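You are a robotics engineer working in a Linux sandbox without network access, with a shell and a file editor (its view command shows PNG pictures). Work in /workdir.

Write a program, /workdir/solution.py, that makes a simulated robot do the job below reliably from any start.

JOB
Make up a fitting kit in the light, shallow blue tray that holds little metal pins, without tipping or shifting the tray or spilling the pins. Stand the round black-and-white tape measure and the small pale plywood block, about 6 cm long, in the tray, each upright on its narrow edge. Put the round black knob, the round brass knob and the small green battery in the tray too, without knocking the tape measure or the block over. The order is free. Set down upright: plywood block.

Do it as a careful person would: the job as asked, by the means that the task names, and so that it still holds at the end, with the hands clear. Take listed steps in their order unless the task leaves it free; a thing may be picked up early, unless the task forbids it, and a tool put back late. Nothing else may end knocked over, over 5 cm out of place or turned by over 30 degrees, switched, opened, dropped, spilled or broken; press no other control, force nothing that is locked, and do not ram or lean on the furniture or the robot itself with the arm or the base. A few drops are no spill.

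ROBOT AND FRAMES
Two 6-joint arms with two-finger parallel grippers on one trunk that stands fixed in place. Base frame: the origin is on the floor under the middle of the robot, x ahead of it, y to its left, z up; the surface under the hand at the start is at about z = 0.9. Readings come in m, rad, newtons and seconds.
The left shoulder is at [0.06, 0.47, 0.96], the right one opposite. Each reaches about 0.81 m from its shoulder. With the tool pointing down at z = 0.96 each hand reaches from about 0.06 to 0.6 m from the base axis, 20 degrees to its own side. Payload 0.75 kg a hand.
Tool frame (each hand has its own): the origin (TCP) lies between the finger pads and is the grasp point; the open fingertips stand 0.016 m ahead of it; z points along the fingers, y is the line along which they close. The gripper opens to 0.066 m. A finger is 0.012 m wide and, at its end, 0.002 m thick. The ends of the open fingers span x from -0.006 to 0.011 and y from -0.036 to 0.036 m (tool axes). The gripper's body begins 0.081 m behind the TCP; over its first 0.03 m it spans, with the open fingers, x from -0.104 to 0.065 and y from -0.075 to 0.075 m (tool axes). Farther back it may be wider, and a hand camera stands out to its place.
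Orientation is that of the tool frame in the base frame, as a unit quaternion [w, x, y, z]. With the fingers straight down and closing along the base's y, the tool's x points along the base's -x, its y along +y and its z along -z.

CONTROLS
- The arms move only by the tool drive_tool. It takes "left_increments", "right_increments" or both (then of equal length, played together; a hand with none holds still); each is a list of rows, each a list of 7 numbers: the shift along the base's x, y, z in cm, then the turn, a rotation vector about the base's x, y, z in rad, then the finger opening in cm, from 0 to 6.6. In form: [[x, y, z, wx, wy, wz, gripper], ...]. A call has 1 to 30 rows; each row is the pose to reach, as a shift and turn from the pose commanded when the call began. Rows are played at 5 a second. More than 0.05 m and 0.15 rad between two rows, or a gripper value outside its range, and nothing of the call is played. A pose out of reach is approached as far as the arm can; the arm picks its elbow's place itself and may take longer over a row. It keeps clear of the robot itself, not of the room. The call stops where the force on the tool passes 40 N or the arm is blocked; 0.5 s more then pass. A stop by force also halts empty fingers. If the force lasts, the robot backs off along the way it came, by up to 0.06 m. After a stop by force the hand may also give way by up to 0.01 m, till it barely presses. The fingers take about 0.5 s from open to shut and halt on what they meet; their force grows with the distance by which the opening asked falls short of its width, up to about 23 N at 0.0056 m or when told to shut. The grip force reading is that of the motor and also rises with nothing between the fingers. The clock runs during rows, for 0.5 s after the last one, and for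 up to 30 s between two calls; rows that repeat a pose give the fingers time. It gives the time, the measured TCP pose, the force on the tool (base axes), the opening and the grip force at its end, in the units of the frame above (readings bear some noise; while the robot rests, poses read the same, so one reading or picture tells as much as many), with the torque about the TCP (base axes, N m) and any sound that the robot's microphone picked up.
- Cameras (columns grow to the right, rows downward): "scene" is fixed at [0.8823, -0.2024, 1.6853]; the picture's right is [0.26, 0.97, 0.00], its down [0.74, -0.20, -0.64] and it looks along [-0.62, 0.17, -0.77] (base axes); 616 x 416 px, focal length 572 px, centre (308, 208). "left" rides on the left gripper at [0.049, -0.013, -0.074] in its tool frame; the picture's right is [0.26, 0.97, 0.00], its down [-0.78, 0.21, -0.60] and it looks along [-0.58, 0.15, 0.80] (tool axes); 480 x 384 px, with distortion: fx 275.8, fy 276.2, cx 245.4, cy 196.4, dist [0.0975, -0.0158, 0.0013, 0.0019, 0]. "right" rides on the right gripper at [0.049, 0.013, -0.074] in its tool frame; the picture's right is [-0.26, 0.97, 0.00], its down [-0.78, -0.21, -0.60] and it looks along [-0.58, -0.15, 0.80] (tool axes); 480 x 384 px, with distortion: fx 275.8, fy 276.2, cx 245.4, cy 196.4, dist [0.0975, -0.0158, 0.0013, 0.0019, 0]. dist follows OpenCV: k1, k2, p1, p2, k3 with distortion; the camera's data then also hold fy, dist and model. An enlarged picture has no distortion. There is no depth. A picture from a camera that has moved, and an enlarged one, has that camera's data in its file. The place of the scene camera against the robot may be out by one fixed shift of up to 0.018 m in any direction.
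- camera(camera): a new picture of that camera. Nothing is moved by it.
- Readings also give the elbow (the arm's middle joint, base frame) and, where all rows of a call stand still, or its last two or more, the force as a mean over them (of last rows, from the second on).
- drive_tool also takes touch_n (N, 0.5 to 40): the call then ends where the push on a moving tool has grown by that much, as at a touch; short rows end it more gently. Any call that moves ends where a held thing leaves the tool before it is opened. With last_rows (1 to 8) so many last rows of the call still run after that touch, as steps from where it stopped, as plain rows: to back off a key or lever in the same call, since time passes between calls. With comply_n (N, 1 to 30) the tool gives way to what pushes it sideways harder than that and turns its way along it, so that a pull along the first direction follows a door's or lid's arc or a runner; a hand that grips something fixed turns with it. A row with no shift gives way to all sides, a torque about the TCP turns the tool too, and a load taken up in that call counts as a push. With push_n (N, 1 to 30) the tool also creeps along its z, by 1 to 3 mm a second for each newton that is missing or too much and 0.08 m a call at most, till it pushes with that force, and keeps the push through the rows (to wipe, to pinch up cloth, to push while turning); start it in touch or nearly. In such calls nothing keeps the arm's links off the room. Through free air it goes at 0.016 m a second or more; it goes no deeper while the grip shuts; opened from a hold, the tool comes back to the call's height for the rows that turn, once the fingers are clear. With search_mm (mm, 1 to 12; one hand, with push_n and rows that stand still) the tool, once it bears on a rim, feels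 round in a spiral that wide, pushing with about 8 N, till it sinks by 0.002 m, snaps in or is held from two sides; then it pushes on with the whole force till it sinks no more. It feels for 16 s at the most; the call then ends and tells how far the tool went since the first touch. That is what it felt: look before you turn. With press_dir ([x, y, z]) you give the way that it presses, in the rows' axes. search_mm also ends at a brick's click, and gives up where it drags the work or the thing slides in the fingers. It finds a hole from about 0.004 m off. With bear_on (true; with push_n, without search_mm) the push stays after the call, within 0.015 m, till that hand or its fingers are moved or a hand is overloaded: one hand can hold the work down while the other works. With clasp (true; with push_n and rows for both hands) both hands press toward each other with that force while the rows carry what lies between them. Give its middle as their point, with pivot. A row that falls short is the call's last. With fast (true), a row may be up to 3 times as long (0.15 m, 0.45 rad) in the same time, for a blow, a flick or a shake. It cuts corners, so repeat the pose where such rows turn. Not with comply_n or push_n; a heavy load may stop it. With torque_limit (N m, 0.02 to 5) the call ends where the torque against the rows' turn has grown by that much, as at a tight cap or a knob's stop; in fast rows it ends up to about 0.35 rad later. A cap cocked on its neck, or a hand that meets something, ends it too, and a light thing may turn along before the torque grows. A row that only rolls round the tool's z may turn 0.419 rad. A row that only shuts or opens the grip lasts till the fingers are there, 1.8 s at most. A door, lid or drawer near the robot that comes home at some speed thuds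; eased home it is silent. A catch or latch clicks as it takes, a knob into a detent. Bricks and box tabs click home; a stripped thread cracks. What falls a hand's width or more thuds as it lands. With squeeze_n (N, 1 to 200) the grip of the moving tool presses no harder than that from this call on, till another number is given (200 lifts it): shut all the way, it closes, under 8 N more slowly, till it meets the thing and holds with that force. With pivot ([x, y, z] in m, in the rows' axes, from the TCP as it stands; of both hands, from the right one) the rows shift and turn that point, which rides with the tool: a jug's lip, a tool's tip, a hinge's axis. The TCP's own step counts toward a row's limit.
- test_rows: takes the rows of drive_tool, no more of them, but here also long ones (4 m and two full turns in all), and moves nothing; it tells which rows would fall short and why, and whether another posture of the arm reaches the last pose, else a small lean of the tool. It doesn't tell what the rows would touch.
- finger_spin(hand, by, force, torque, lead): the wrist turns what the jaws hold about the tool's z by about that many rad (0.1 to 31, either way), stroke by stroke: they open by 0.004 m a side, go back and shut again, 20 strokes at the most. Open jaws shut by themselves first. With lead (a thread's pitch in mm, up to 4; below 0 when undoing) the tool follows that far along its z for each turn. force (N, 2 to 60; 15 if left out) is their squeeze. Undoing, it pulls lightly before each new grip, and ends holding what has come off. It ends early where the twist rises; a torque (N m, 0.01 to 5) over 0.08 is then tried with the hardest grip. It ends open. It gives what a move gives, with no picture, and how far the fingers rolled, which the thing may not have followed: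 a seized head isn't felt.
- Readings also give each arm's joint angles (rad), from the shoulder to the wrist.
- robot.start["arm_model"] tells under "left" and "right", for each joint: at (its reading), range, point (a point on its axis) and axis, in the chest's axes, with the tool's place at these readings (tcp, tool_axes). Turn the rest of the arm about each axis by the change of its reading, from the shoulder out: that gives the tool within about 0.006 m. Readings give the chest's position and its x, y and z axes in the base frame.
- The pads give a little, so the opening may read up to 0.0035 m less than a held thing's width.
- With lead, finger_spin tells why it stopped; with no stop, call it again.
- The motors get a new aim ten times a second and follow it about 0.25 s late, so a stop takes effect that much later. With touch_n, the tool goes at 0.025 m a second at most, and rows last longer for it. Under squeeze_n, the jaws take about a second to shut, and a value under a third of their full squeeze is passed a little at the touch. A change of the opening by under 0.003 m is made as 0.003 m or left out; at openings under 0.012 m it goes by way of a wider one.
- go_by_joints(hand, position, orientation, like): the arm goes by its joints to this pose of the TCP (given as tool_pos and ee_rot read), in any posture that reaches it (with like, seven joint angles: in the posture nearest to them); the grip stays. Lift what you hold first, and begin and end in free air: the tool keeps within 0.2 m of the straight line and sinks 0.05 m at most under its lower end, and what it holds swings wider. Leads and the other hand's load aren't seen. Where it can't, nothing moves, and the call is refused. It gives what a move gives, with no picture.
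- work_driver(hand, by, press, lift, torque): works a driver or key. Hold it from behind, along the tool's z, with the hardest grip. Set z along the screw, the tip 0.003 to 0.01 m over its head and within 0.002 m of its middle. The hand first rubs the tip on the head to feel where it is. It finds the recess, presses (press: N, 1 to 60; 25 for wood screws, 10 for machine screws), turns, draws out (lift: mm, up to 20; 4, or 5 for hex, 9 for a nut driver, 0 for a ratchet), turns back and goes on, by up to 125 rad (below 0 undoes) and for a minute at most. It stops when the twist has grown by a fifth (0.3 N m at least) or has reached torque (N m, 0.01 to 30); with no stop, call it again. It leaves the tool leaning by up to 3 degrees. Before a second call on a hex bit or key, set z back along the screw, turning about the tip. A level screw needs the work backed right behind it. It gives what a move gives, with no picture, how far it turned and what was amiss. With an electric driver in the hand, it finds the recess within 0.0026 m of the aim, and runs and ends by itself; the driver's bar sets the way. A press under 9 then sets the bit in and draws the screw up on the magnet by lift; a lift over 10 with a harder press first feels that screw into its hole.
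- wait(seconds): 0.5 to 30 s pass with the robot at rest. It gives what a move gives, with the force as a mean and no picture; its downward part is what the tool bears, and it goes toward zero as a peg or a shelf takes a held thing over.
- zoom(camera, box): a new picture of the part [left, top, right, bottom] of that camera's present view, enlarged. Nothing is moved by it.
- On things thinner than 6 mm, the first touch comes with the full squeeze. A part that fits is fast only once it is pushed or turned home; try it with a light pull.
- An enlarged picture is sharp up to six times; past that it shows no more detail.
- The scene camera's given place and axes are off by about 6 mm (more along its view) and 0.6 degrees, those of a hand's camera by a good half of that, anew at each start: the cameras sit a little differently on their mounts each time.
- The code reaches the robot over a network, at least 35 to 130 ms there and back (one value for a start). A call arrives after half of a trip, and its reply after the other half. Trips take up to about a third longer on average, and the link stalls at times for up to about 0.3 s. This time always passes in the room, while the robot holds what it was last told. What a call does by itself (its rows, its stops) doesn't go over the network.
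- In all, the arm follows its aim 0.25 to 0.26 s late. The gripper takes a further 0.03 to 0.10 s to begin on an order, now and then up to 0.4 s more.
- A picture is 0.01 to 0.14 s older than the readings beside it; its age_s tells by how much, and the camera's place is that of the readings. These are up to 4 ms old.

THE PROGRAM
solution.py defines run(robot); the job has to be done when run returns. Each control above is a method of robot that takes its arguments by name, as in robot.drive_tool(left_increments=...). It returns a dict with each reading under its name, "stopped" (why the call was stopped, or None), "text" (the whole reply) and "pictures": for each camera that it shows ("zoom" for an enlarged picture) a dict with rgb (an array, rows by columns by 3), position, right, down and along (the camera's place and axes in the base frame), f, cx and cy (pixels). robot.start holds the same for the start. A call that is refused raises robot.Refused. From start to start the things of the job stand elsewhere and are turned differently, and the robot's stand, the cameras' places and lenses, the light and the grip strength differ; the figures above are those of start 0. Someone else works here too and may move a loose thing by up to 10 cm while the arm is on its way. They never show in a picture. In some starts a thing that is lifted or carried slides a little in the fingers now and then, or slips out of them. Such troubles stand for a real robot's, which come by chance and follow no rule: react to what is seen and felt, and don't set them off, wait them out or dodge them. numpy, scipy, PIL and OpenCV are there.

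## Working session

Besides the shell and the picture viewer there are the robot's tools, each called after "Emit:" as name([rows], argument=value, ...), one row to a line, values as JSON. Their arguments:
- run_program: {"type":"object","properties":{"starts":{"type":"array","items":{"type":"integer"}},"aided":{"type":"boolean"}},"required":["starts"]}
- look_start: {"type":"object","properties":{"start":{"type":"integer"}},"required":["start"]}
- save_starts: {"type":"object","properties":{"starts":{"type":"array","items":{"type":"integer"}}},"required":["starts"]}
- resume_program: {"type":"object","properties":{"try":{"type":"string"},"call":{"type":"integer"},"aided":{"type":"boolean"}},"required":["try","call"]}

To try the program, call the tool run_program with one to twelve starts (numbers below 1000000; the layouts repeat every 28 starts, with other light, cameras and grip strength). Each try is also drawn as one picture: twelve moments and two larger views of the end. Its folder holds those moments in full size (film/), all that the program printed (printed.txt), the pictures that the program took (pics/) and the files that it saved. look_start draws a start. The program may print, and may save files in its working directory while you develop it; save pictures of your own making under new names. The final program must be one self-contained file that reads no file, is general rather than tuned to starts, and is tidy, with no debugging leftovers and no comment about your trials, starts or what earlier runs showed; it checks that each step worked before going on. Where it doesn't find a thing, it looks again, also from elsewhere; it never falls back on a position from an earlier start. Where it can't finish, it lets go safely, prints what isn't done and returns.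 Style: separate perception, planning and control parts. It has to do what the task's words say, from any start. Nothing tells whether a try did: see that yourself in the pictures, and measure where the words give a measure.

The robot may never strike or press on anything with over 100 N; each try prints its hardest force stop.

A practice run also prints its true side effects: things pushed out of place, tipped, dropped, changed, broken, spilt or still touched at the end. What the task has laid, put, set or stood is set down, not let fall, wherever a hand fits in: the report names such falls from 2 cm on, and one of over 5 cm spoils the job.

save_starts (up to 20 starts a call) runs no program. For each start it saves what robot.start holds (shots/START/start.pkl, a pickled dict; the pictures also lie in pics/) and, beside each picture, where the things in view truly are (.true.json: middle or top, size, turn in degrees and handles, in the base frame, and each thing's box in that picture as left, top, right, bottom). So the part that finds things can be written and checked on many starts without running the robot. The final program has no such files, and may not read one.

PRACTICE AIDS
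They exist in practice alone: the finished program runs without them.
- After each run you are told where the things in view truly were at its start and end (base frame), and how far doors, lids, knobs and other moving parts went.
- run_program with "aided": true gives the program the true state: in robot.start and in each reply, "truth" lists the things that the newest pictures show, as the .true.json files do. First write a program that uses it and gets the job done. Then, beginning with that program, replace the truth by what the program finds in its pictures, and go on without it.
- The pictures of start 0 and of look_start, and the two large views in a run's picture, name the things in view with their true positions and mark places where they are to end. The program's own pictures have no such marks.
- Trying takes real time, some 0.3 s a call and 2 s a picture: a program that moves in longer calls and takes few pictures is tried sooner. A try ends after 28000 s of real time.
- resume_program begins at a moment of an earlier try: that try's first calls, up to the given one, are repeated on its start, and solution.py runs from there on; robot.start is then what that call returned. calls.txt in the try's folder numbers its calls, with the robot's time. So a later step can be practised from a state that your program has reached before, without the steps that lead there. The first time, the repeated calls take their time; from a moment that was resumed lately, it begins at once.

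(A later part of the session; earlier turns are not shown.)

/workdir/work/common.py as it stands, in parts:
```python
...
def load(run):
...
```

Emit:
run_program(starts=[329,330,331,332,333,334,335,336,337,338,339,340])

```text
start 329: the program ran to its end; ended at 669 s after 491 calls; force stops 0; side effects: none; picture: runs/033_start329/film.png
truly, at the start (base frame, m): tape measure middle [0.362, -0.095, 0.933], turned -134.0 degrees; hardware tray top [0.52, 0.059, 0.903], turned 178.0 degrees; plywood sample middle [0.47, 0.313, 0.925], turned 56.0 degrees; fresh battery middle [0.328, 0.293, 0.908], turned -70.0 degrees; hardware tray middle [0.52, 0.059, 0.917], turned 180.0 degrees; black knob middle [0.289, -0.105, 0.916], turned -81.0 degrees; cabinet knob middle [0.311, -0.182, 0.916], turned 30.0 degrees; shelf pin middle [0.459, 0.105, 0.906], turned -154.0 degrees; shelf pin middle [0.457, 0.077, 0.906], turned 179.0 degrees; shelf pin middle [0.493, 0.103, 0.906], turned -164.0 degrees; shelf pin middle [0.492, 0.075, 0.906], turned -157.0 degrees; shelf pin middle [0.528, 0.102, 0.906], turned -167.0 degrees; shelf pin middle [0.526, 0.074, 0.906], turned -157.0 degrees; shelf pin middle [0.562, 0.1, 0.906], turned 173.0 degrees; shelf pin middle [0.561, 0.072, 0.906], turned 152.0 degrees; wood screw middle [0.593, -0.17, 0.927], slid to 0.0 (shut 0.0, open 0.014)
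truly, at the end (base frame, m): tape measure middle [0.506, 0.032, 0.937], turned 169.0 degrees; hardware tray top [0.52, 0.059, 0.903], turned 178.0 degrees; plywood sample middle [0.453, 0.034, 0.929], turned -10.0 degrees; fresh battery middle [0.539, 0.076, 0.917], turned 11.0 degrees; hardware tray middle [0.52, 0.059, 0.917], turned 180.0 degrees; black knob middle [0.473, 0.093, 0.917], turned -119.0 degrees; cabinet knob middle [0.573, 0.025, 0.92], turned 25.0 degrees; face frame rail middle [0.46, -0.625, 0.909], turned -90.0 degrees; face frame rail middle [0.46, -0.7, 0.909], turned -90.0 degrees; small drawer front middle [0.4, 0.79, 0.909], turned 180.0 degrees; bored cabinet door middle [0.64, 0.4, 0.909], turned -90.0 degrees
truly, parts that move: wood screw slides from 0 (shut) to 14 (open) mm: 0 at the start, 0 to 0 on the way, 0 at the end
Setback: the black knob is no longer where it was.
Setback: the black knob slipped out of the fingers.
Setback: the tape measure slipped out of the fingers.
The kit is complete.

start 330: the program ran to its end; ended at 629 s after 410 calls; force stops 1, the hardest at 40 N; side effects: none; picture: runs/033_start330/film.png
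truly, at the start (base frame, m): tape measure middle [0.482, -0.316, 0.933], turned -54.0 degrees; hardware tray top [0.544, -0.032, 0.903], turned 170.0 degrees; plywood sample middle [0.497, 0.112, 0.925], turned 124.0 degrees; fresh battery middle [0.402, 0.271, 0.908], turned 124.0 degrees; hardware tray middle [0.544, -0.032, 0.917], turned 172.0 degrees; black knob middle [0.461, -0.196, 0.916], turned -166.0 degrees; cabinet knob middle [0.365, -0.355, 0.916], turned 42.0 degrees; shelf pin middle [0.489, 0.021, 0.906], turned -162.0 degrees; shelf pin middle [0.484, -0.006, 0.906], turned 172.0 degrees; shelf pin middle [0.523, 0.015, 0.906], turned -171.0 degrees; shelf pin middle [0.518, -0.012, 0.906], turned -164.0 degrees; shelf pin middle [0.557, 0.01, 0.906], turned -174.0 degrees; shelf pin middle [0.552, -0.018, 0.906], turned -164.0 degrees; shelf pin middle [0.591, 0.004, 0.906], turned 166.0 degrees; shelf pin middle [0.586, -0.024, 0.906], turned 145.0 degrees; shelf pin middle [0.582, -0.051, 0.906], turned 167.0 degrees
truly, at the end (base frame, m): tape measure middle [0.496, -0.049, 0.937], turned -7.0 degrees; hardware tray top [0.546, -0.03, 0.903], turned 170.0 degrees; plywood sample middle [0.572, -0.064, 0.929], turned -99.0 degrees; fresh battery middle [0.492, -0.007, 0.917], turned -13.0 degrees; hardware tray middle [0.546, -0.03, 0.917], turned 172.0 degrees; black knob middle [0.542, -0.002, 0.92], turned -119.0 degrees; cabinet knob middle [0.601, -0.012, 0.92], turned 102.0 degrees; small drawer front middle [0.45, 0.69, 0.909], turned -180.0 degrees; face frame rail middle [0.51, -0.725, 0.909], turned -90.0 degrees; face frame rail middle [0.51, -0.8, 0.909], turned -90.0 degrees; wood screw middle [0.647, -0.51, 0.927],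 slid to 0.0 (shut 0.0, open 0.014)
truly, parts that move: wood screw slides from 0 (shut) to 14 (open) mm: 0 at the start, 0 to 0 on the way, 0 at the end
The kit is complete.

start 331: the program ran to its end; ended at 573 s after 399 calls; force stops 1, the hardest at 40 N; side effects: none; picture: runs/033_start331/film.png
truly, at the start (base frame, m): tape measure middle [0.401, -0.15, 0.933], turned 98.0 degrees; hardware tray top [0.52, 0.084, 0.903], turned 166.0 degrees; plywood sample middle [0.5, 0.23, 0.925], turned -64.0 degrees; fresh battery middle [0.384, 0.258, 0.908], turned -10.0 degrees; hardware tray middle [0.52, 0.084, 0.917], turned 168.0 degrees; black knob middle [0.377, -0.042, 0.916], turned -151.0 degrees; cabinet knob middle [0.536, -0.115, 0.916], turned 64.0 degrees; shelf pin middle [0.469, 0.141, 0.906], turned -166.0 degrees; shelf pin middle [0.462, 0.114, 0.906], turned 167.0 degrees; shelf pin middle [0.503, 0.133, 0.906], turned -176.0 degrees; shelf pin middle [0.496, 0.106, 0.906], turned -169.0 degrees; shelf pin middle [0.536, 0.124, 0.906], turned -178.0 degrees; shelf pin middle [0.529, 0.097, 0.906], turned -168.0 degrees; shelf pin middle [0.57, 0.116, 0.906], turned 161.0 degrees; shelf pin middle [0.563, 0.089, 0.906], turned 140.0 degrees; shelf pin middle [0.556, 0.062, 0.906], turned 163.0 degrees
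truly, at the end (base frame, m): tape measure middle [0.473, 0.07, 0.937], turned 159.0 degrees; plywood sample middle [0.546, 0.044, 0.929], turned -116.0 degrees; fresh battery middle [0.525, 0.096, 0.917], turned -34.0 degrees; hardware tray middle [0.521, 0.083, 0.917], turned 168.0 degrees; black knob middle [0.579, 0.097, 0.92], turned -115.0 degrees; cabinet knob middle [0.48, 0.126, 0.92], turned 160.0 degrees; small drawer front middle [0.45, 0.74, 0.909], turned 180.0 degrees; face frame rail middle [0.51, -0.675, 0.909], turned -90.0 degrees; face frame rail middle [0.51, -0.75, 0.909], turned -90.0 degrees; wood screw middle [0.647, -0.46, 0.927], slid to 0.0 (shut 0.0, open 0.014); oak block middle [0.67, 0.74, 0.932], turned -180.0 degrees
truly, parts that move: wood screw slides from 0 (shut) to 14 (open) mm: 0 at the start, 0 to 0 on the way, 0 at the end
The kit is complete.

start 332: the program ran to its end; ended at 475 s after 339 calls; force stops 0; side effects: none; picture: runs/033_start332/film.png
truly, at the start (base frame, m): tape measure middle [0.471, -0.199, 0.933], turned 20.0 degrees; hardware tray top [0.355, 0.05, 0.903], turned -153.0 degrees; plywood sample middle [0.401, 0.212, 0.925], turned -31.0 degrees; fresh battery middle [0.482, 0.383, 0.908], turned 26.0 degrees; hardware tray middle [0.355, 0.05, 0.917], turned -151.0 degrees; black knob middle [0.483, -0.122, 0.916], turned -49.0 degrees; cabinet knob middle [0.476, -0.331, 0.916], turned 126.0 degrees; shelf pin middle [0.279, 0.06, 0.906], turned -125.0 degrees; shelf pin middle [0.31, 0.075, 0.906], turned -135.0 degrees; shelf pin middle [0.292, 0.035, 0.906], turned -151.0 degrees; shelf pin middle [0.341, 0.091, 0.906], turned -137.0 degrees; shelf pin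 middle [0.323, 0.05, 0.906], turned -127.0 degrees; shelf pin middle [0.353, 0.066, 0.906], turned -127.0 degrees; shelf pin middle [0.371, 0.107, 0.906], turned -157.0 degrees; shelf pin middle [0.384, 0.082, 0.906], turned -179.0 degrees; shelf pin middle [0.402, 0.122, 0.906], turned -175.0 degrees
truly, at the end (base frame, m): tape measure middle [0.325, 0.009, 0.937], turned 29.0 degrees; hardware tray top [0.355, 0.05, 0.903], turned -153.0 degrees; plywood sample middle [0.411, 0.041, 0.929], turned -68.0 degrees; fresh battery middle [0.355, 0.071, 0.917], turned -35.0 degrees; hardware tray middle [0.355, 0.05, 0.917], turned -151.0 degrees; black knob middle [0.298, 0.055, 0.92], turned 94.0 degrees; cabinet knob middle [0.39, 0.1, 0.92], turned 129.0 degrees; face frame rail middle [0.46, -0.675, 0.909], turned -90.0 degrees; face frame rail middle [0.46, -0.75, 0.909], turned -90.0 degrees; wood screw middle [0.597, -0.46, 0.927], slid to 0.0 (shut 0.0, open 0.014); wood screw middle [0.595, -0.34, 0.927], slid to 0.0 (shut 0.0, open 0.014)
truly, parts that move: wood screw slides from 0 (shut) to 14 (open) mm: 0 at the start, 0 to 0 on the way, 0 at the end
The kit is complete.

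start 333: the program ran to its end; ended at 582 s after 395 calls; force stops 0; side effects: none; picture: runs/033_start333/film.png
truly, at the start (base frame, m): tape measure middle [0.468, -0.077, 0.933], turned 83.0 degrees; hardware tray top [0.497, 0.052, 0.903], turned 6.0 degrees; plywood sample middle [0.39, 0.189, 0.925], turned 132.0 degrees; fresh battery middle [0.328, 0.344, 0.908], turned -144.0 degrees; hardware tray middle [0.497, 0.052, 0.917], turned 8.0 degrees; black knob middle [0.313, -0.057, 0.916], turned 106.0 degrees; cabinet knob middle [0.35, -0.19, 0.916], turned 53.0 degrees; shelf pin middle [0.427, 0.002, 0.906], turned -17.0 degrees; shelf pin middle [0.421, 0.057, 0.906], turned 4.0 degrees; shelf pin middle [0.424, 0.03, 0.906], turned 5.0 degrees; shelf pin middle [0.456, 0.061, 0.906], turned 3.0 degrees; shelf pin middle [0.461, 0.005, 0.906], turned 1.0 degrees; shelf pin middle [0.458, 0.033, 0.906], turned -20.0 degrees; shelf pin middle [0.496, 0.009, 0.906], turned 22.0 degrees; shelf pin middle [0.493, 0.036, 0.906], turned 32.0 degrees; shelf pin middle [0.53, 0.012, 0.906], turned 24.0 degrees
truly, at the end (base frame, m): tape measure middle [0.549, 0.079, 0.937], turned -172.0 degrees; hardware tray top [0.497, 0.052, 0.903], turned 6.0 degrees; plywood sample middle [0.438, 0.079, 0.929], turned -82.0 degrees; fresh battery middle [0.45, 0.021, 0.917], turned -2.0 degrees; hardware tray middle [0.497, 0.052, 0.917], turned 8.0 degrees; black knob middle [0.55, 0.026, 0.92], turned 132.0 degrees; cabinet knob middle [0.488, 0.061, 0.92], turned 77.0 degrees; face frame rail middle [0.46, -0.625, 0.909], turned -90.0 degrees; face frame rail middle [0.46, -0.7, 0.909], turned -90.0 degrees; small drawer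 front middle [0.4, 0.79, 0.909], turned 180.0 degrees; bored cabinet door middle [0.64, 0.4, 0.909], turned -90.0 degrees
truly, parts that move: wood screw slides from 0 (shut) to 14 (open) mm: 0 at the start, 0 to 0 on the way, 0 at the end
The kit is complete.

start 334: the program ran to its end; ended at 448 s after 333 calls; force stops 0; side effects: none; picture: runs/033_start334/film.png
truly, at the start (base frame, m): tape measure middle [0.391, -0.219, 0.933], turned 49.0 degrees; hardware tray top [0.467, -0.016, 0.903], turned -147.0 degrees; plywood sample middle [0.482, 0.282, 0.925], turned 179.0 degrees; fresh battery middle [0.381, 0.152, 0.908], turned 152.0 degrees; hardware tray middle [0.467, -0.016, 0.917], turned -145.0 degrees; black knob middle [0.344, -0.313, 0.916], turned -126.0 degrees; cabinet knob middle [0.488, -0.371, 0.916], turned -12.0 degrees; shelf pin middle [0.391, -0.014, 0.906], turned -119.0 degrees; shelf pin middle [0.42, 0.005, 0.906], turned -129.0 degrees; shelf pin middle [0.406, -0.038, 0.906], turned -145.0 degrees; shelf pin middle [0.448, 0.023, 0.906], turned -131.0 degrees; shelf pin middle [0.435, -0.019, 0.906], turned -121.0 degrees; shelf pin middle [0.477, 0.042, 0.906], turned -152.0 degrees; shelf pin middle [0.464, 0.0, 0.906], turned -121.0 degrees; shelf pin middle [0.493, 0.019, 0.906], turned -173.0 degrees; shelf pin middle [0.506, 0.061, 0.906], turned -169.0 degrees
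truly, at the end (base frame, m): tape measure middle [0.444, -0.06, 0.937], turned 35.0 degrees; hardware tray top [0.469, -0.014, 0.903], turned -147.0 degrees; plywood sample middle [0.518, -0.032, 0.929], turned 126.0 degrees; fresh battery middle [0.504, 0.034, 0.917], turned 135.0 degrees; hardware tray middle [0.469, -0.014, 0.917], turned -145.0 degrees; black knob middle [0.484, -0.007, 0.92], turned -152.0 degrees; cabinet knob middle [0.412, -0.015, 0.92], turned 68.0 degrees; face frame rail middle [0.46, -0.725, 0.909], turned -90.0 degrees; face frame rail middle [0.46, -0.8, 0.909], turned -90.0 degrees; wood screw middle [0.597, -0.51, 0.927], slid to 0.0 (shut 0.0, open 0.014); wood screw middle [0.595, -0.39, 0.927], slid to 0.0 (shut 0.0, open 0.014); drawer side middle [0.595, -0.39, 0.913], turned 91.0 degrees
truly, parts that move: wood screw slides from 0 (shut) to 14 (open) mm: 0 at the start, 0 to 0 on the way, 0 at the end
The kit is complete.

start 335: the program ran to its end; ended at 489 s after 342 calls; force stops 0; side effects: none; picture: runs/033_start335/film.png
truly, at the start (base frame, m): tape measure middle [0.523, -0.284, 0.933], turned -141.0 degrees; hardware tray top [0.46, 0.028, 0.903], turned 171.0 degrees; plywood sample middle [0.66, 0.117, 0.925], turned 90.0 degrees; fresh battery middle [0.358, 0.262, 0.908], turned -104.0 degrees; hardware tray middle [0.46, 0.028, 0.917], turned 173.0 degrees; black knob middle [0.37, -0.121, 0.916], turned -129.0 degrees; cabinet knob middle [0.386, -0.404, 0.916], turned 50.0 degrees; shelf pin middle [0.405, 0.081, 0.906], turned -161.0 degrees; shelf pin middle [0.4, 0.053, 0.906], turned 172.0 degrees; shelf pin middle [0.439, 0.075, 0.906], turned -171.0 degrees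; shelf pin middle [0.434, 0.048, 0.906], turned -164.0 degrees; shelf pin middle [0.473, 0.069, 0.906], turned -174.0 degrees; shelf pin middle [0.468, 0.042, 0.906], turned -164.0 degrees; shelf pin middle [0.507, 0.064, 0.906], turned 166.0 degrees; shelf pin middle [0.502, 0.036, 0.906], turned 145.0 degrees; face frame rail middle [0.51, -0.725, 0.909], turned -90.0 degrees
truly, at the end (base frame, m): tape measure middle [0.412, 0.016, 0.937], turned -175.0 degrees; hardware tray top [0.461, 0.029, 0.903], turned 170.0 degrees; plywood sample middle [0.513, -0.013, 0.929], turned 76.0 degrees; hardware tray middle [0.461, 0.029, 0.917], turned 172.0 degrees; black knob middle [0.472, 0.027, 0.92], turned -58.0 degrees; cabinet knob middle [0.454, 0.061, 0.92], turned 69.0 degrees; small drawer front middle [0.45, 0.69, 0.909], turned 180.0 degrees; face frame rail middle [0.51, -0.725, 0.909], turned -90.0 degrees; face frame rail middle [0.51, -0.8, 0.909], turned -90.0 degrees; wood screw middle [0.647, -0.51, 0.927], slid to 0.0 (shut 0.0, open 0.014); oak block middle [0.67, 0.69, 0.932], turned -180.0 degrees; wood screw middle [0.645, -0.39, 0.927], slid to 0.0 (shut 0.0, open 0.014)
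truly, parts that move: wood screw slides from 0 (shut) to 14 (open) mm: 0 at the start, 0 to 0 on the way, 0 at the end
The kit is complete.

start 336: the program ran to its end; ended at 445 s after 331 calls; force stops 0; side effects: none; picture: runs/033_start336/film.png
truly, at the start (base frame, m): tape measure middle [0.443, -0.253, 0.933], turned 163.0 degrees; hardware tray top [0.456, 0.005, 0.903], turned -153.0 degrees; plywood sample middle [0.384, 0.183, 0.925], turned -168.0 degrees; fresh battery middle [0.423, 0.283, 0.908], turned -116.0 degrees; hardware tray middle [0.456, 0.005, 0.917], turned -151.0 degrees; black knob middle [0.317, -0.15, 0.916], turned 166.0 degrees; cabinet knob middle [0.464, -0.326, 0.916], turned 20.0 degrees; shelf pin middle [0.38, 0.014, 0.906], turned -125.0 degrees; shelf pin middle [0.411, 0.03, 0.906], turned -135.0 degrees; shelf pin middle [0.393, -0.01, 0.906], turned -151.0 degrees; shelf pin middle [0.442, 0.046, 0.906], turned -137.0 degrees; shelf pin middle [0.424, 0.005, 0.906], turned -127.0 degrees; shelf pin middle [0.454, 0.021, 0.906], turned -127.0 degrees; shelf pin middle [0.472, 0.062, 0.906], turned -157.0 degrees; shelf pin middle [0.485, 0.037, 0.906], turned -179.0 degrees; face frame rail middle [0.46, -0.725, 0.909], turned -90.0 degrees
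truly, at the end (base frame, m): tape measure middle [0.424, -0.04, 0.937], turned 28.0 degrees; hardware tray top [0.456, 0.006, 0.903], turned -153.0 degrees; plywood sample middle [0.501, -0.018, 0.929], turned 119.0 degrees; fresh battery middle [0.497, 0.042, 0.917], turned -55.0 degrees; hardware tray middle [0.456, 0.006, 0.917], turned -151.0 degrees; black knob middle [0.471, 0.007, 0.92], turned 173.0 degrees; cabinet knob middle [0.402, 0.012, 0.92], turned 54.0 degrees; face frame rail middle [0.46, -0.725, 0.909], turned -90.0 degrees; face frame rail middle [0.46, -0.8, 0.909], turned -90.0 degrees; wood screw middle [0.597, -0.51, 0.927], slid to 0.0 (shut 0.0, open 0.014); wood screw middle [0.595, -0.39, 0.927], slid to 0.0 (shut 0.0, open 0.014); drawer side middle [0.595, -0.39, 0.913], turned 91.0 degrees
truly, parts that move: wood screw slides from 0 (shut) to 14 (open) mm: 0 at the start, 0 to 0 on the way, 0 at the end
The kit is complete.

start 337: the program ran to its end; ended at 524 s after 347 calls; force stops 1, the hardest at 40 N; side effects: none; picture: runs/033_start337/film.png
truly, at the start (base frame, m): tape measure middle [0.456, -0.129, 0.933], turned 138.0 degrees; hardware tray top [0.435, 0.091, 0.903], turned 37.0 degrees; plywood sample middle [0.479, 0.25, 0.925], turned 94.0 degrees; fresh battery middle [0.408, 0.314, 0.908], turned 81.0 degrees; hardware tray middle [0.435, 0.091, 0.917], turned 39.0 degrees; black knob middle [0.433, -0.227, 0.916], turned 36.0 degrees; cabinet knob middle [0.54, -0.331, 0.916], turned 120.0 degrees; shelf pin middle [0.367, 0.057, 0.906], turned 35.0 degrees; shelf pin middle [0.395, 0.077, 0.906], turned 34.0 degrees; shelf pin middle [0.384, 0.034, 0.906], turned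 36.0 degrees; shelf pin middle [0.412, 0.055, 0.906], turned 11.0 degrees; shelf pin middle [0.401, 0.012, 0.906], turned 15.0 degrees; shelf pin middle [0.439, 0.076, 0.906], turned 63.0 degrees; shelf pin middle [0.429, 0.033, 0.906], turned 32.0 degrees; shelf pin middle [0.456, 0.053, 0.906], turned 53.0 degrees; shelf pin middle [0.467, 0.096, 0.906], turned 63.0 degrees
truly, at the end (base frame, m): tape measure middle [0.46, 0.143, 0.937], turned -141.0 degrees; hardware tray top [0.436, 0.092, 0.903], turned 37.0 degrees; plywood sample middle [0.372, 0.083, 0.929], turned -51.0 degrees; fresh battery middle [0.491, 0.106, 0.917], turned -161.0 degrees; hardware tray middle [0.436, 0.092, 0.917], turned 39.0 degrees; black knob middle [0.424, 0.087, 0.92], turned 87.0 degrees; cabinet knob middle [0.408, 0.039, 0.92], turned 34.0 degrees; face frame rail middle [0.51, -0.675, 0.909], turned -90.0 degrees; face frame rail middle [0.51, -0.75, 0.909], turned -90.0 degrees; wood screw middle [0.647, -0.46, 0.927], slid to 0.0 (shut 0.0, open 0.014)
truly, parts that move: wood screw slides from 0 (shut) to 14 (open) mm: 0 at the start, 0 to 0 on the way, 0 at the end
The kit is complete.

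start 338: the program ran to its end; ended at 649 s after 471 calls; force stops 0; side effects: none; picture: runs/033_start338/film.png
truly, at the start (base frame, m): tape measure middle [0.563, -0.113, 0.933], turned -180.0 degrees; hardware tray top [0.524, 0.054, 0.903], turned 118.0 degrees; plywood sample middle [0.395, 0.236, 0.925], turned -46.0 degrees; fresh battery middle [0.501, 0.417, 0.908], turned -124.0 degrees; hardware tray middle [0.524, 0.054, 0.917], turned 120.0 degrees; black knob middle [0.37, -0.113, 0.916], turned -25.0 degrees; cabinet knob middle [0.32, -0.218, 0.916], turned -106.0 degrees; face frame rail middle [0.46, -0.675, 0.909], turned -90.0 degrees; shelf pin middle [0.507, 0.117, 0.906], turned 120.0 degrees; face frame rail middle [0.46, -0.75, 0.909], turned -90.0 degrees; shelf pin middle [0.532, 0.13, 0.906], turned 146.0 degrees; shelf pin middle [0.524, 0.086, 0.906], turned 144.0 degrees; shelf pin middle [0.548, 0.1, 0.906], turned 137.0 degrees; shelf pin middle [0.54, 0.056, 0.906], turned 144.0 degrees; shelf pin middle [0.565, 0.069, 0.906], turned 134.0 degrees; shelf pin middle [0.532, 0.012, 0.906], turned 115.0 degrees
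truly, at the end (base frame, m): tape measure middle [0.476, 0.083, 0.937], turned -60.0 degrees; hardware tray top [0.524, 0.054, 0.903], turned 118.0 degrees; plywood sample middle [0.525, -0.011, 0.929], turned -153.0 degrees; fresh battery middle [0.559, 0.003, 0.916], turned 126.0 degrees; hardware tray middle [0.524, 0.054, 0.917], turned 120.0 degrees; black knob middle [0.529, 0.042, 0.92], turned -29.0 degrees; cabinet knob middle [0.527, 0.096, 0.917], turned 132.0 degrees; small drawer front middle [0.4, 0.74, 0.909], turned 180.0 degrees; face frame rail middle [0.46, -0.675, 0.909], turned -90.0 degrees; face frame rail middle [0.46, -0.75, 0.909], turned -90.0 degrees; wood screw middle [0.597, -0.46, 0.927], slid to 0.0 (shut 0.0, open 0.014); wood screw middle [0.595, -0.34, 0.927], slid to 0.0 (shut 0.0, open 0.014); drawer side middle [0.595, -0.34, 0.913], turned 91.0 degrees
truly, parts that move: wood screw slides from 0 (shut) to 14 (open) mm: 0 at the start, 0 to 0 on the way, 0 at the end
Setback: the brass knob is no longer where it was.
The kit is complete.

start 339: the program ran to its end; ended at 758 s after 517 calls; force stops 0; side effects: none; picture: runs/033_start339/film.png
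truly, at the start (base frame, m): tape measure middle [0.393, -0.128, 0.933], turned -155.0 degrees; hardware tray top [0.534, 0.054, 0.903], turned 99.0 degrees; plywood sample middle [0.383, 0.337, 0.925], turned -38.0 degrees; fresh battery middle [0.456, 0.263, 0.908], turned -16.0 degrees; hardware tray middle [0.534, 0.054, 0.917], turned 101.0 degrees; black knob middle [0.386, -0.194, 0.916], turned 94.0 degrees; cabinet knob middle [0.436, -0.332, 0.916], turned 139.0 degrees; shelf pin middle [0.532, -0.022, 0.906], turned 97.0 degrees; shelf pin middle [0.539, 0.119, 0.906], turned 100.0 degrees; shelf pin middle [0.527, 0.012, 0.906], turned 96.0 degrees; shelf pin middle [0.545, 0.085, 0.906], turned 124.0 degrees; shelf pin middle [0.55, 0.051, 0.906], turned 124.0 degrees; shelf pin middle [0.56, -0.018, 0.906], turned 98.0 degrees; shelf pin middle [0.567, 0.123, 0.906], turned 127.0 degrees; shelf pin middle [0.555, 0.016, 0.906], turned 73.0 degrees; shelf pin middle [0.572, 0.089, 0.906], turned 117.0 degrees
truly, at the end (base frame, m): tape measure middle [0.501, 0.098, 0.937], turned -82.0 degrees; hardware tray top [0.534, 0.054, 0.903], turned 99.0 degrees; plywood sample middle [0.514, 0.04, 0.929], turned -96.0 degrees; fresh battery middle [0.553, 0.093, 0.916], turned -70.0 degrees; hardware tray middle [0.534, 0.054, 0.917], turned 101.0 degrees; black knob middle [0.567, 0.033, 0.922], turned 55.0 degrees; cabinet knob middle [0.511, -0.002, 0.92], turned 170.0 degrees; face frame rail middle [0.46, -0.625, 0.909], turned -90.0 degrees; face frame rail middle [0.46, -0.7, 0.909], turned -90.0 degrees; small drawer front middle [0.4, 0.79, 0.909], turned 180.0 degrees; wood screw middle [0.597, -0.41, 0.927], slid to 0.0 (shut 0.0, open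 0.014); oak block middle [0.62, 0.79, 0.932], turned -180.0 degrees; bored cabinet door middle [0.64, 0.4, 0.909], turned -90.0 degrees
truly, parts that move: wood screw slides from 0 (shut) to 14 (open) mm: 0 at the start, 0 to 0 on the way, 0 at the end
Setback: the black knob is no longer where it was.
Setback: the battery is no longer where it was.
Setback: the brass knob met something on its way down.
The kit is complete.

start 340: the program ran to its end; ended at 648 s after 474 calls; force stops 0; side effects: none; picture: runs/033_start340/film.png
truly, at the start (base frame, m): tape measure middle [0.405, -0.233, 0.933], turned 134.0 degrees; hardware tray top [0.562, 0.093, 0.903], turned 98.0 degrees; plywood sample middle [0.436, 0.289, 0.925], turned 18.0 degrees; fresh battery middle [0.383, 0.422, 0.908], turned 154.0 degrees; hardware tray middle [0.562, 0.093, 0.917], turned 100.0 degrees; black knob middle [0.402, -0.158, 0.916], turned 179.0 degrees; cabinet knob middle [0.525, -0.084, 0.916], turned 56.0 degrees; shelf pin middle [0.559, 0.017, 0.906], turned 96.0 degrees; shelf pin middle [0.568, 0.158, 0.906], turned 100.0 degrees; shelf pin middle [0.555, 0.051, 0.906], turned 95.0 degrees; wood screw middle [0.593, -0.17, 0.927], slid to 0.0 (shut 0.0, open 0.014); shelf pin middle [0.573, 0.124, 0.906], turned 124.0 degrees; shelf pin middle [0.587, 0.021, 0.906], turned 97.0 degrees; shelf pin middle [0.596, 0.162, 0.906], turned 126.0 degrees; shelf pin middle [0.578, 0.089, 0.906], turned 124.0 degrees; shelf pin middle [0.582, 0.055, 0.906], turned 72.0 degrees
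truly, at the end (base frame, m): tape measure middle [0.531, 0.132, 0.937], turned 102.0 degrees; hardware tray top [0.564, 0.093, 0.903], turned 99.0 degrees; plywood sample middle [0.537, 0.052, 0.929], turned 6.0 degrees; fresh battery middle [0.57, 0.145, 0.917], turned -77.0 degrees; hardware tray middle [0.564, 0.093, 0.917], turned 101.0 degrees; black knob middle [0.6, 0.047, 0.92], turned -175.0 degrees; cabinet knob middle [0.595, 0.092, 0.917], turned -112.0 degrees; face frame rail middle [0.46, -0.625, 0.909], turned -90.0 degrees; face frame rail middle [0.46, -0.7, 0.909], turned -90.0 degrees; small drawer front middle [0.4, 0.79, 0.909], turned 180.0 degrees; wood screw middle [0.597, -0.41, 0.927], slid to 0.0 (shut 0.0, open 0.014); bored cabinet door middle [0.64, 0.4, 0.909], turned -90.0 degrees
truly, parts that move: wood screw slides from 0 (shut) to 14 (open) mm: 0 at the start, 0 to 0 on the way, 0 at the end
Setback: the brass knob slipped out of the fingers.
The kit is complete.
```

View /workdir/runs/033_start335/film.png

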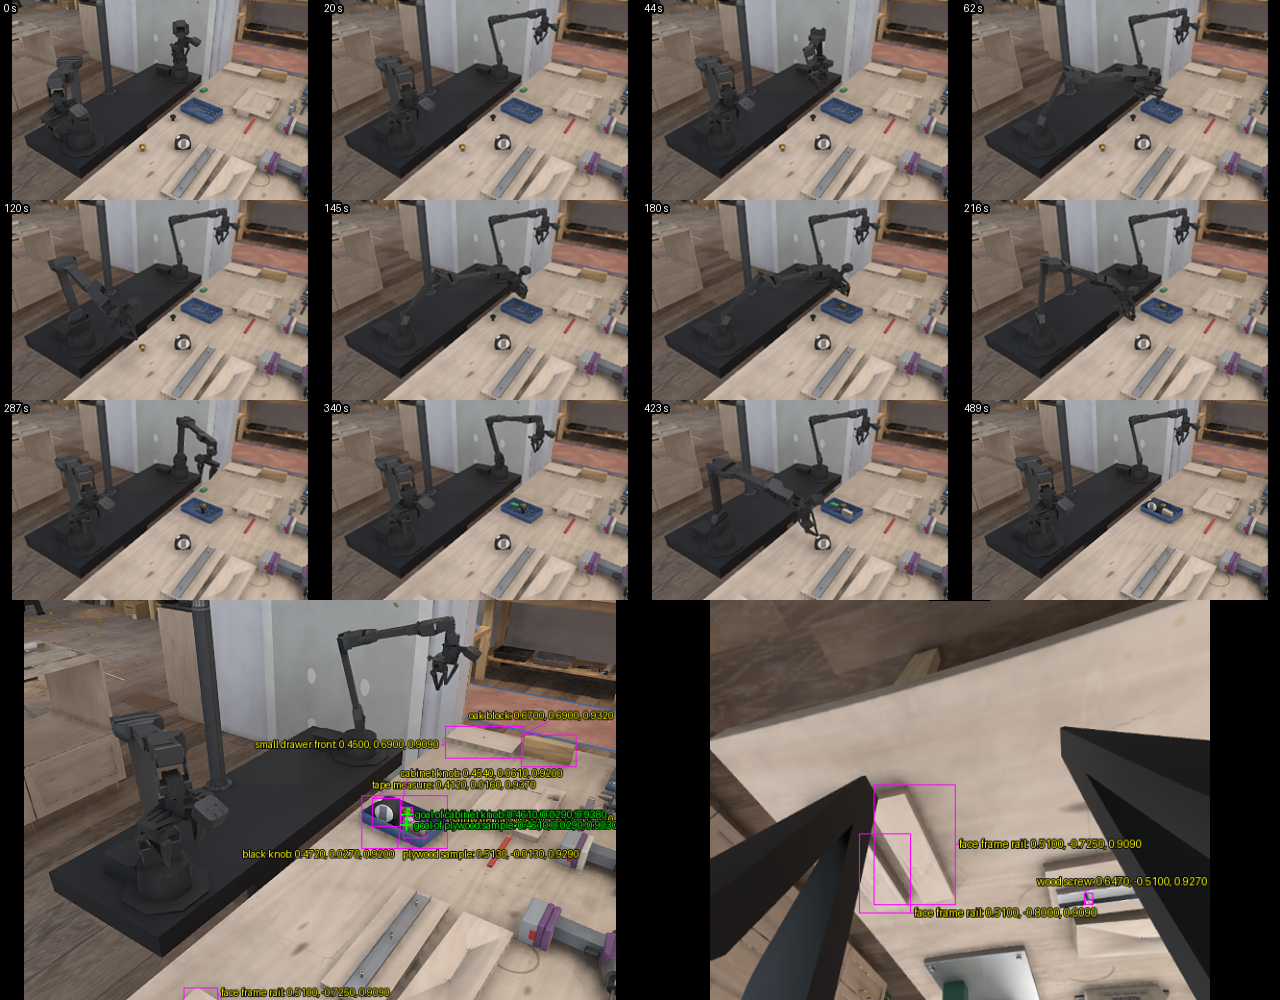

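```bash
cd /workdir && ls runs/033_start335 runs/033_start335/film && ls runs/033_start335/pics | tail -20
```

```text
runs/033_start335:
calls.txt
film
film.png
pics
printed.txt
solution.py

runs/033_start335/film:
00_0s.png
01_20s.png
02_44s.png
03_62s.png
04_120s.png
05_145s.png
06_180s.png
07_216s.png
08_287s.png
09_340s.png
10_423s.png
11_489s.png
357_right.json
357_right.png
371_zoom.json
371_zoom.png
372_zoom.json
372_zoom.png
373_zoom.json
373_zoom.png
374_zoom.json
374_zoom.png
375_zoom.json
375_zoom.png
376_zoom.json
376_zoom.png
377_zoom.json
377_zoom.png
378_zoom.json
378_zoom.png
379_zoom.json
379_zoom.png
```

```bash
cd /workdir && cat > work/endsheet.py <<'E'
import sys,glob,json,re,os
import numpy as np
from PIL import Image, ImageDraw
run=sys.argv[1]
ds=sorted(glob.glob(f'/workdir/runs/{run}_start*'))
W,H=400,300
sheet=Image.new('RGB',(W*4,H*((len(ds)+3)//4)))
for i,d in enumerate(ds):
    z=sorted(glob.glob(d+'/pics/*_zoom.png'))[-9:]
    best=min(z,key=lambda p:(json.load(open(p[:-3]+'json')).get('f',0),-int(os.path.basename(p)[:3])))
    im=Image.open(best).convert('RGB'); im.thumbnail((W,H))
    ImageDraw.Draw(im).text((3,3),d[-3:]+' '+os.path.basename(best),fill=(255,0,0))
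    sheet.paste(im,(i%4*W,i//4*H))
sheet.save('/workdir/work/a.png')
E
python work/endsheet.py 033
```

```text
(no output)
```

View /workdir/work/a.png

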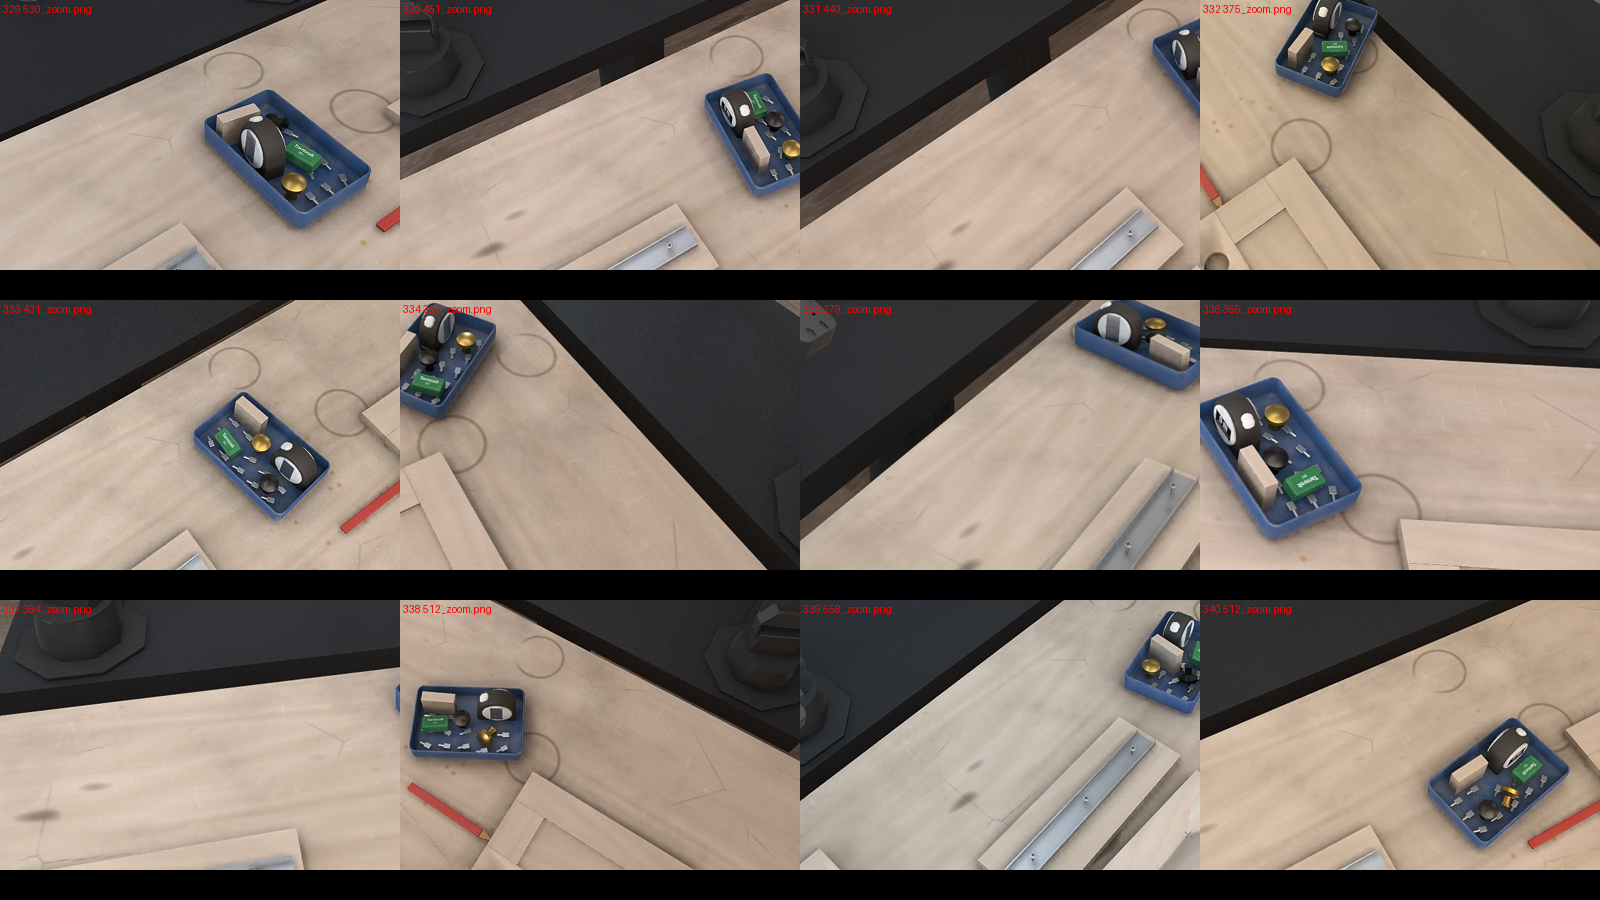

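```bash
cd /workdir && python - <<'E'
import glob
from PIL import Image, ImageDraw
fs=sorted(glob.glob('runs/033_start335/pics/*_right.png'))[-3:]+sorted(glob.glob('runs/033_start335/pics/*_zoom.png'))[-9:-6]
s=Image.new('RGB',(480*3,384*2))
for i,f in enumerate(fs):
    im=Image.open(f).convert('RGB'); im.thumbnail((480,384)); ImageDraw.Draw(im).text((3,3),f[-14:],fill=(255,0,0)); s.paste(im,(i%3*480,i//3*384))
s.save('work/a.png')
E
tail -32 runs/033_start335/calls.txt | cut -c1-150
```

```text
311 447.9 s camera
312 448.0 s zoom
313 448.2 s zoom
314 448.3 s zoom
315 448.4 s zoom
316 448.6 s zoom
317 452.6 s drive_tool
318 455.6 s drive_tool
319 458.2 s drive_tool
320 458.2 s zoom
321 458.3 s camera
322 460.7 s drive_tool
323 462.5 s drive_tool
324 464.2 s drive_tool
325 466.0 s drive_tool
326 468.0 s drive_tool
327 469.9 s drive_tool
328 470.9 s drive_tool
329 472.3 s drive_tool
330 474.7 s drive_tool
331 478.3 s drive_tool
332 484.5 s drive_tool
333 486.7 s drive_tool
334 486.7 s zoom
335 486.9 s zoom
336 487.4 s zoom
337 487.5 s zoom
338 487.6 s zoom
339 487.7 s zoom
340 488.0 s zoom
341 488.4 s zoom
342 488.8 s zoom
```

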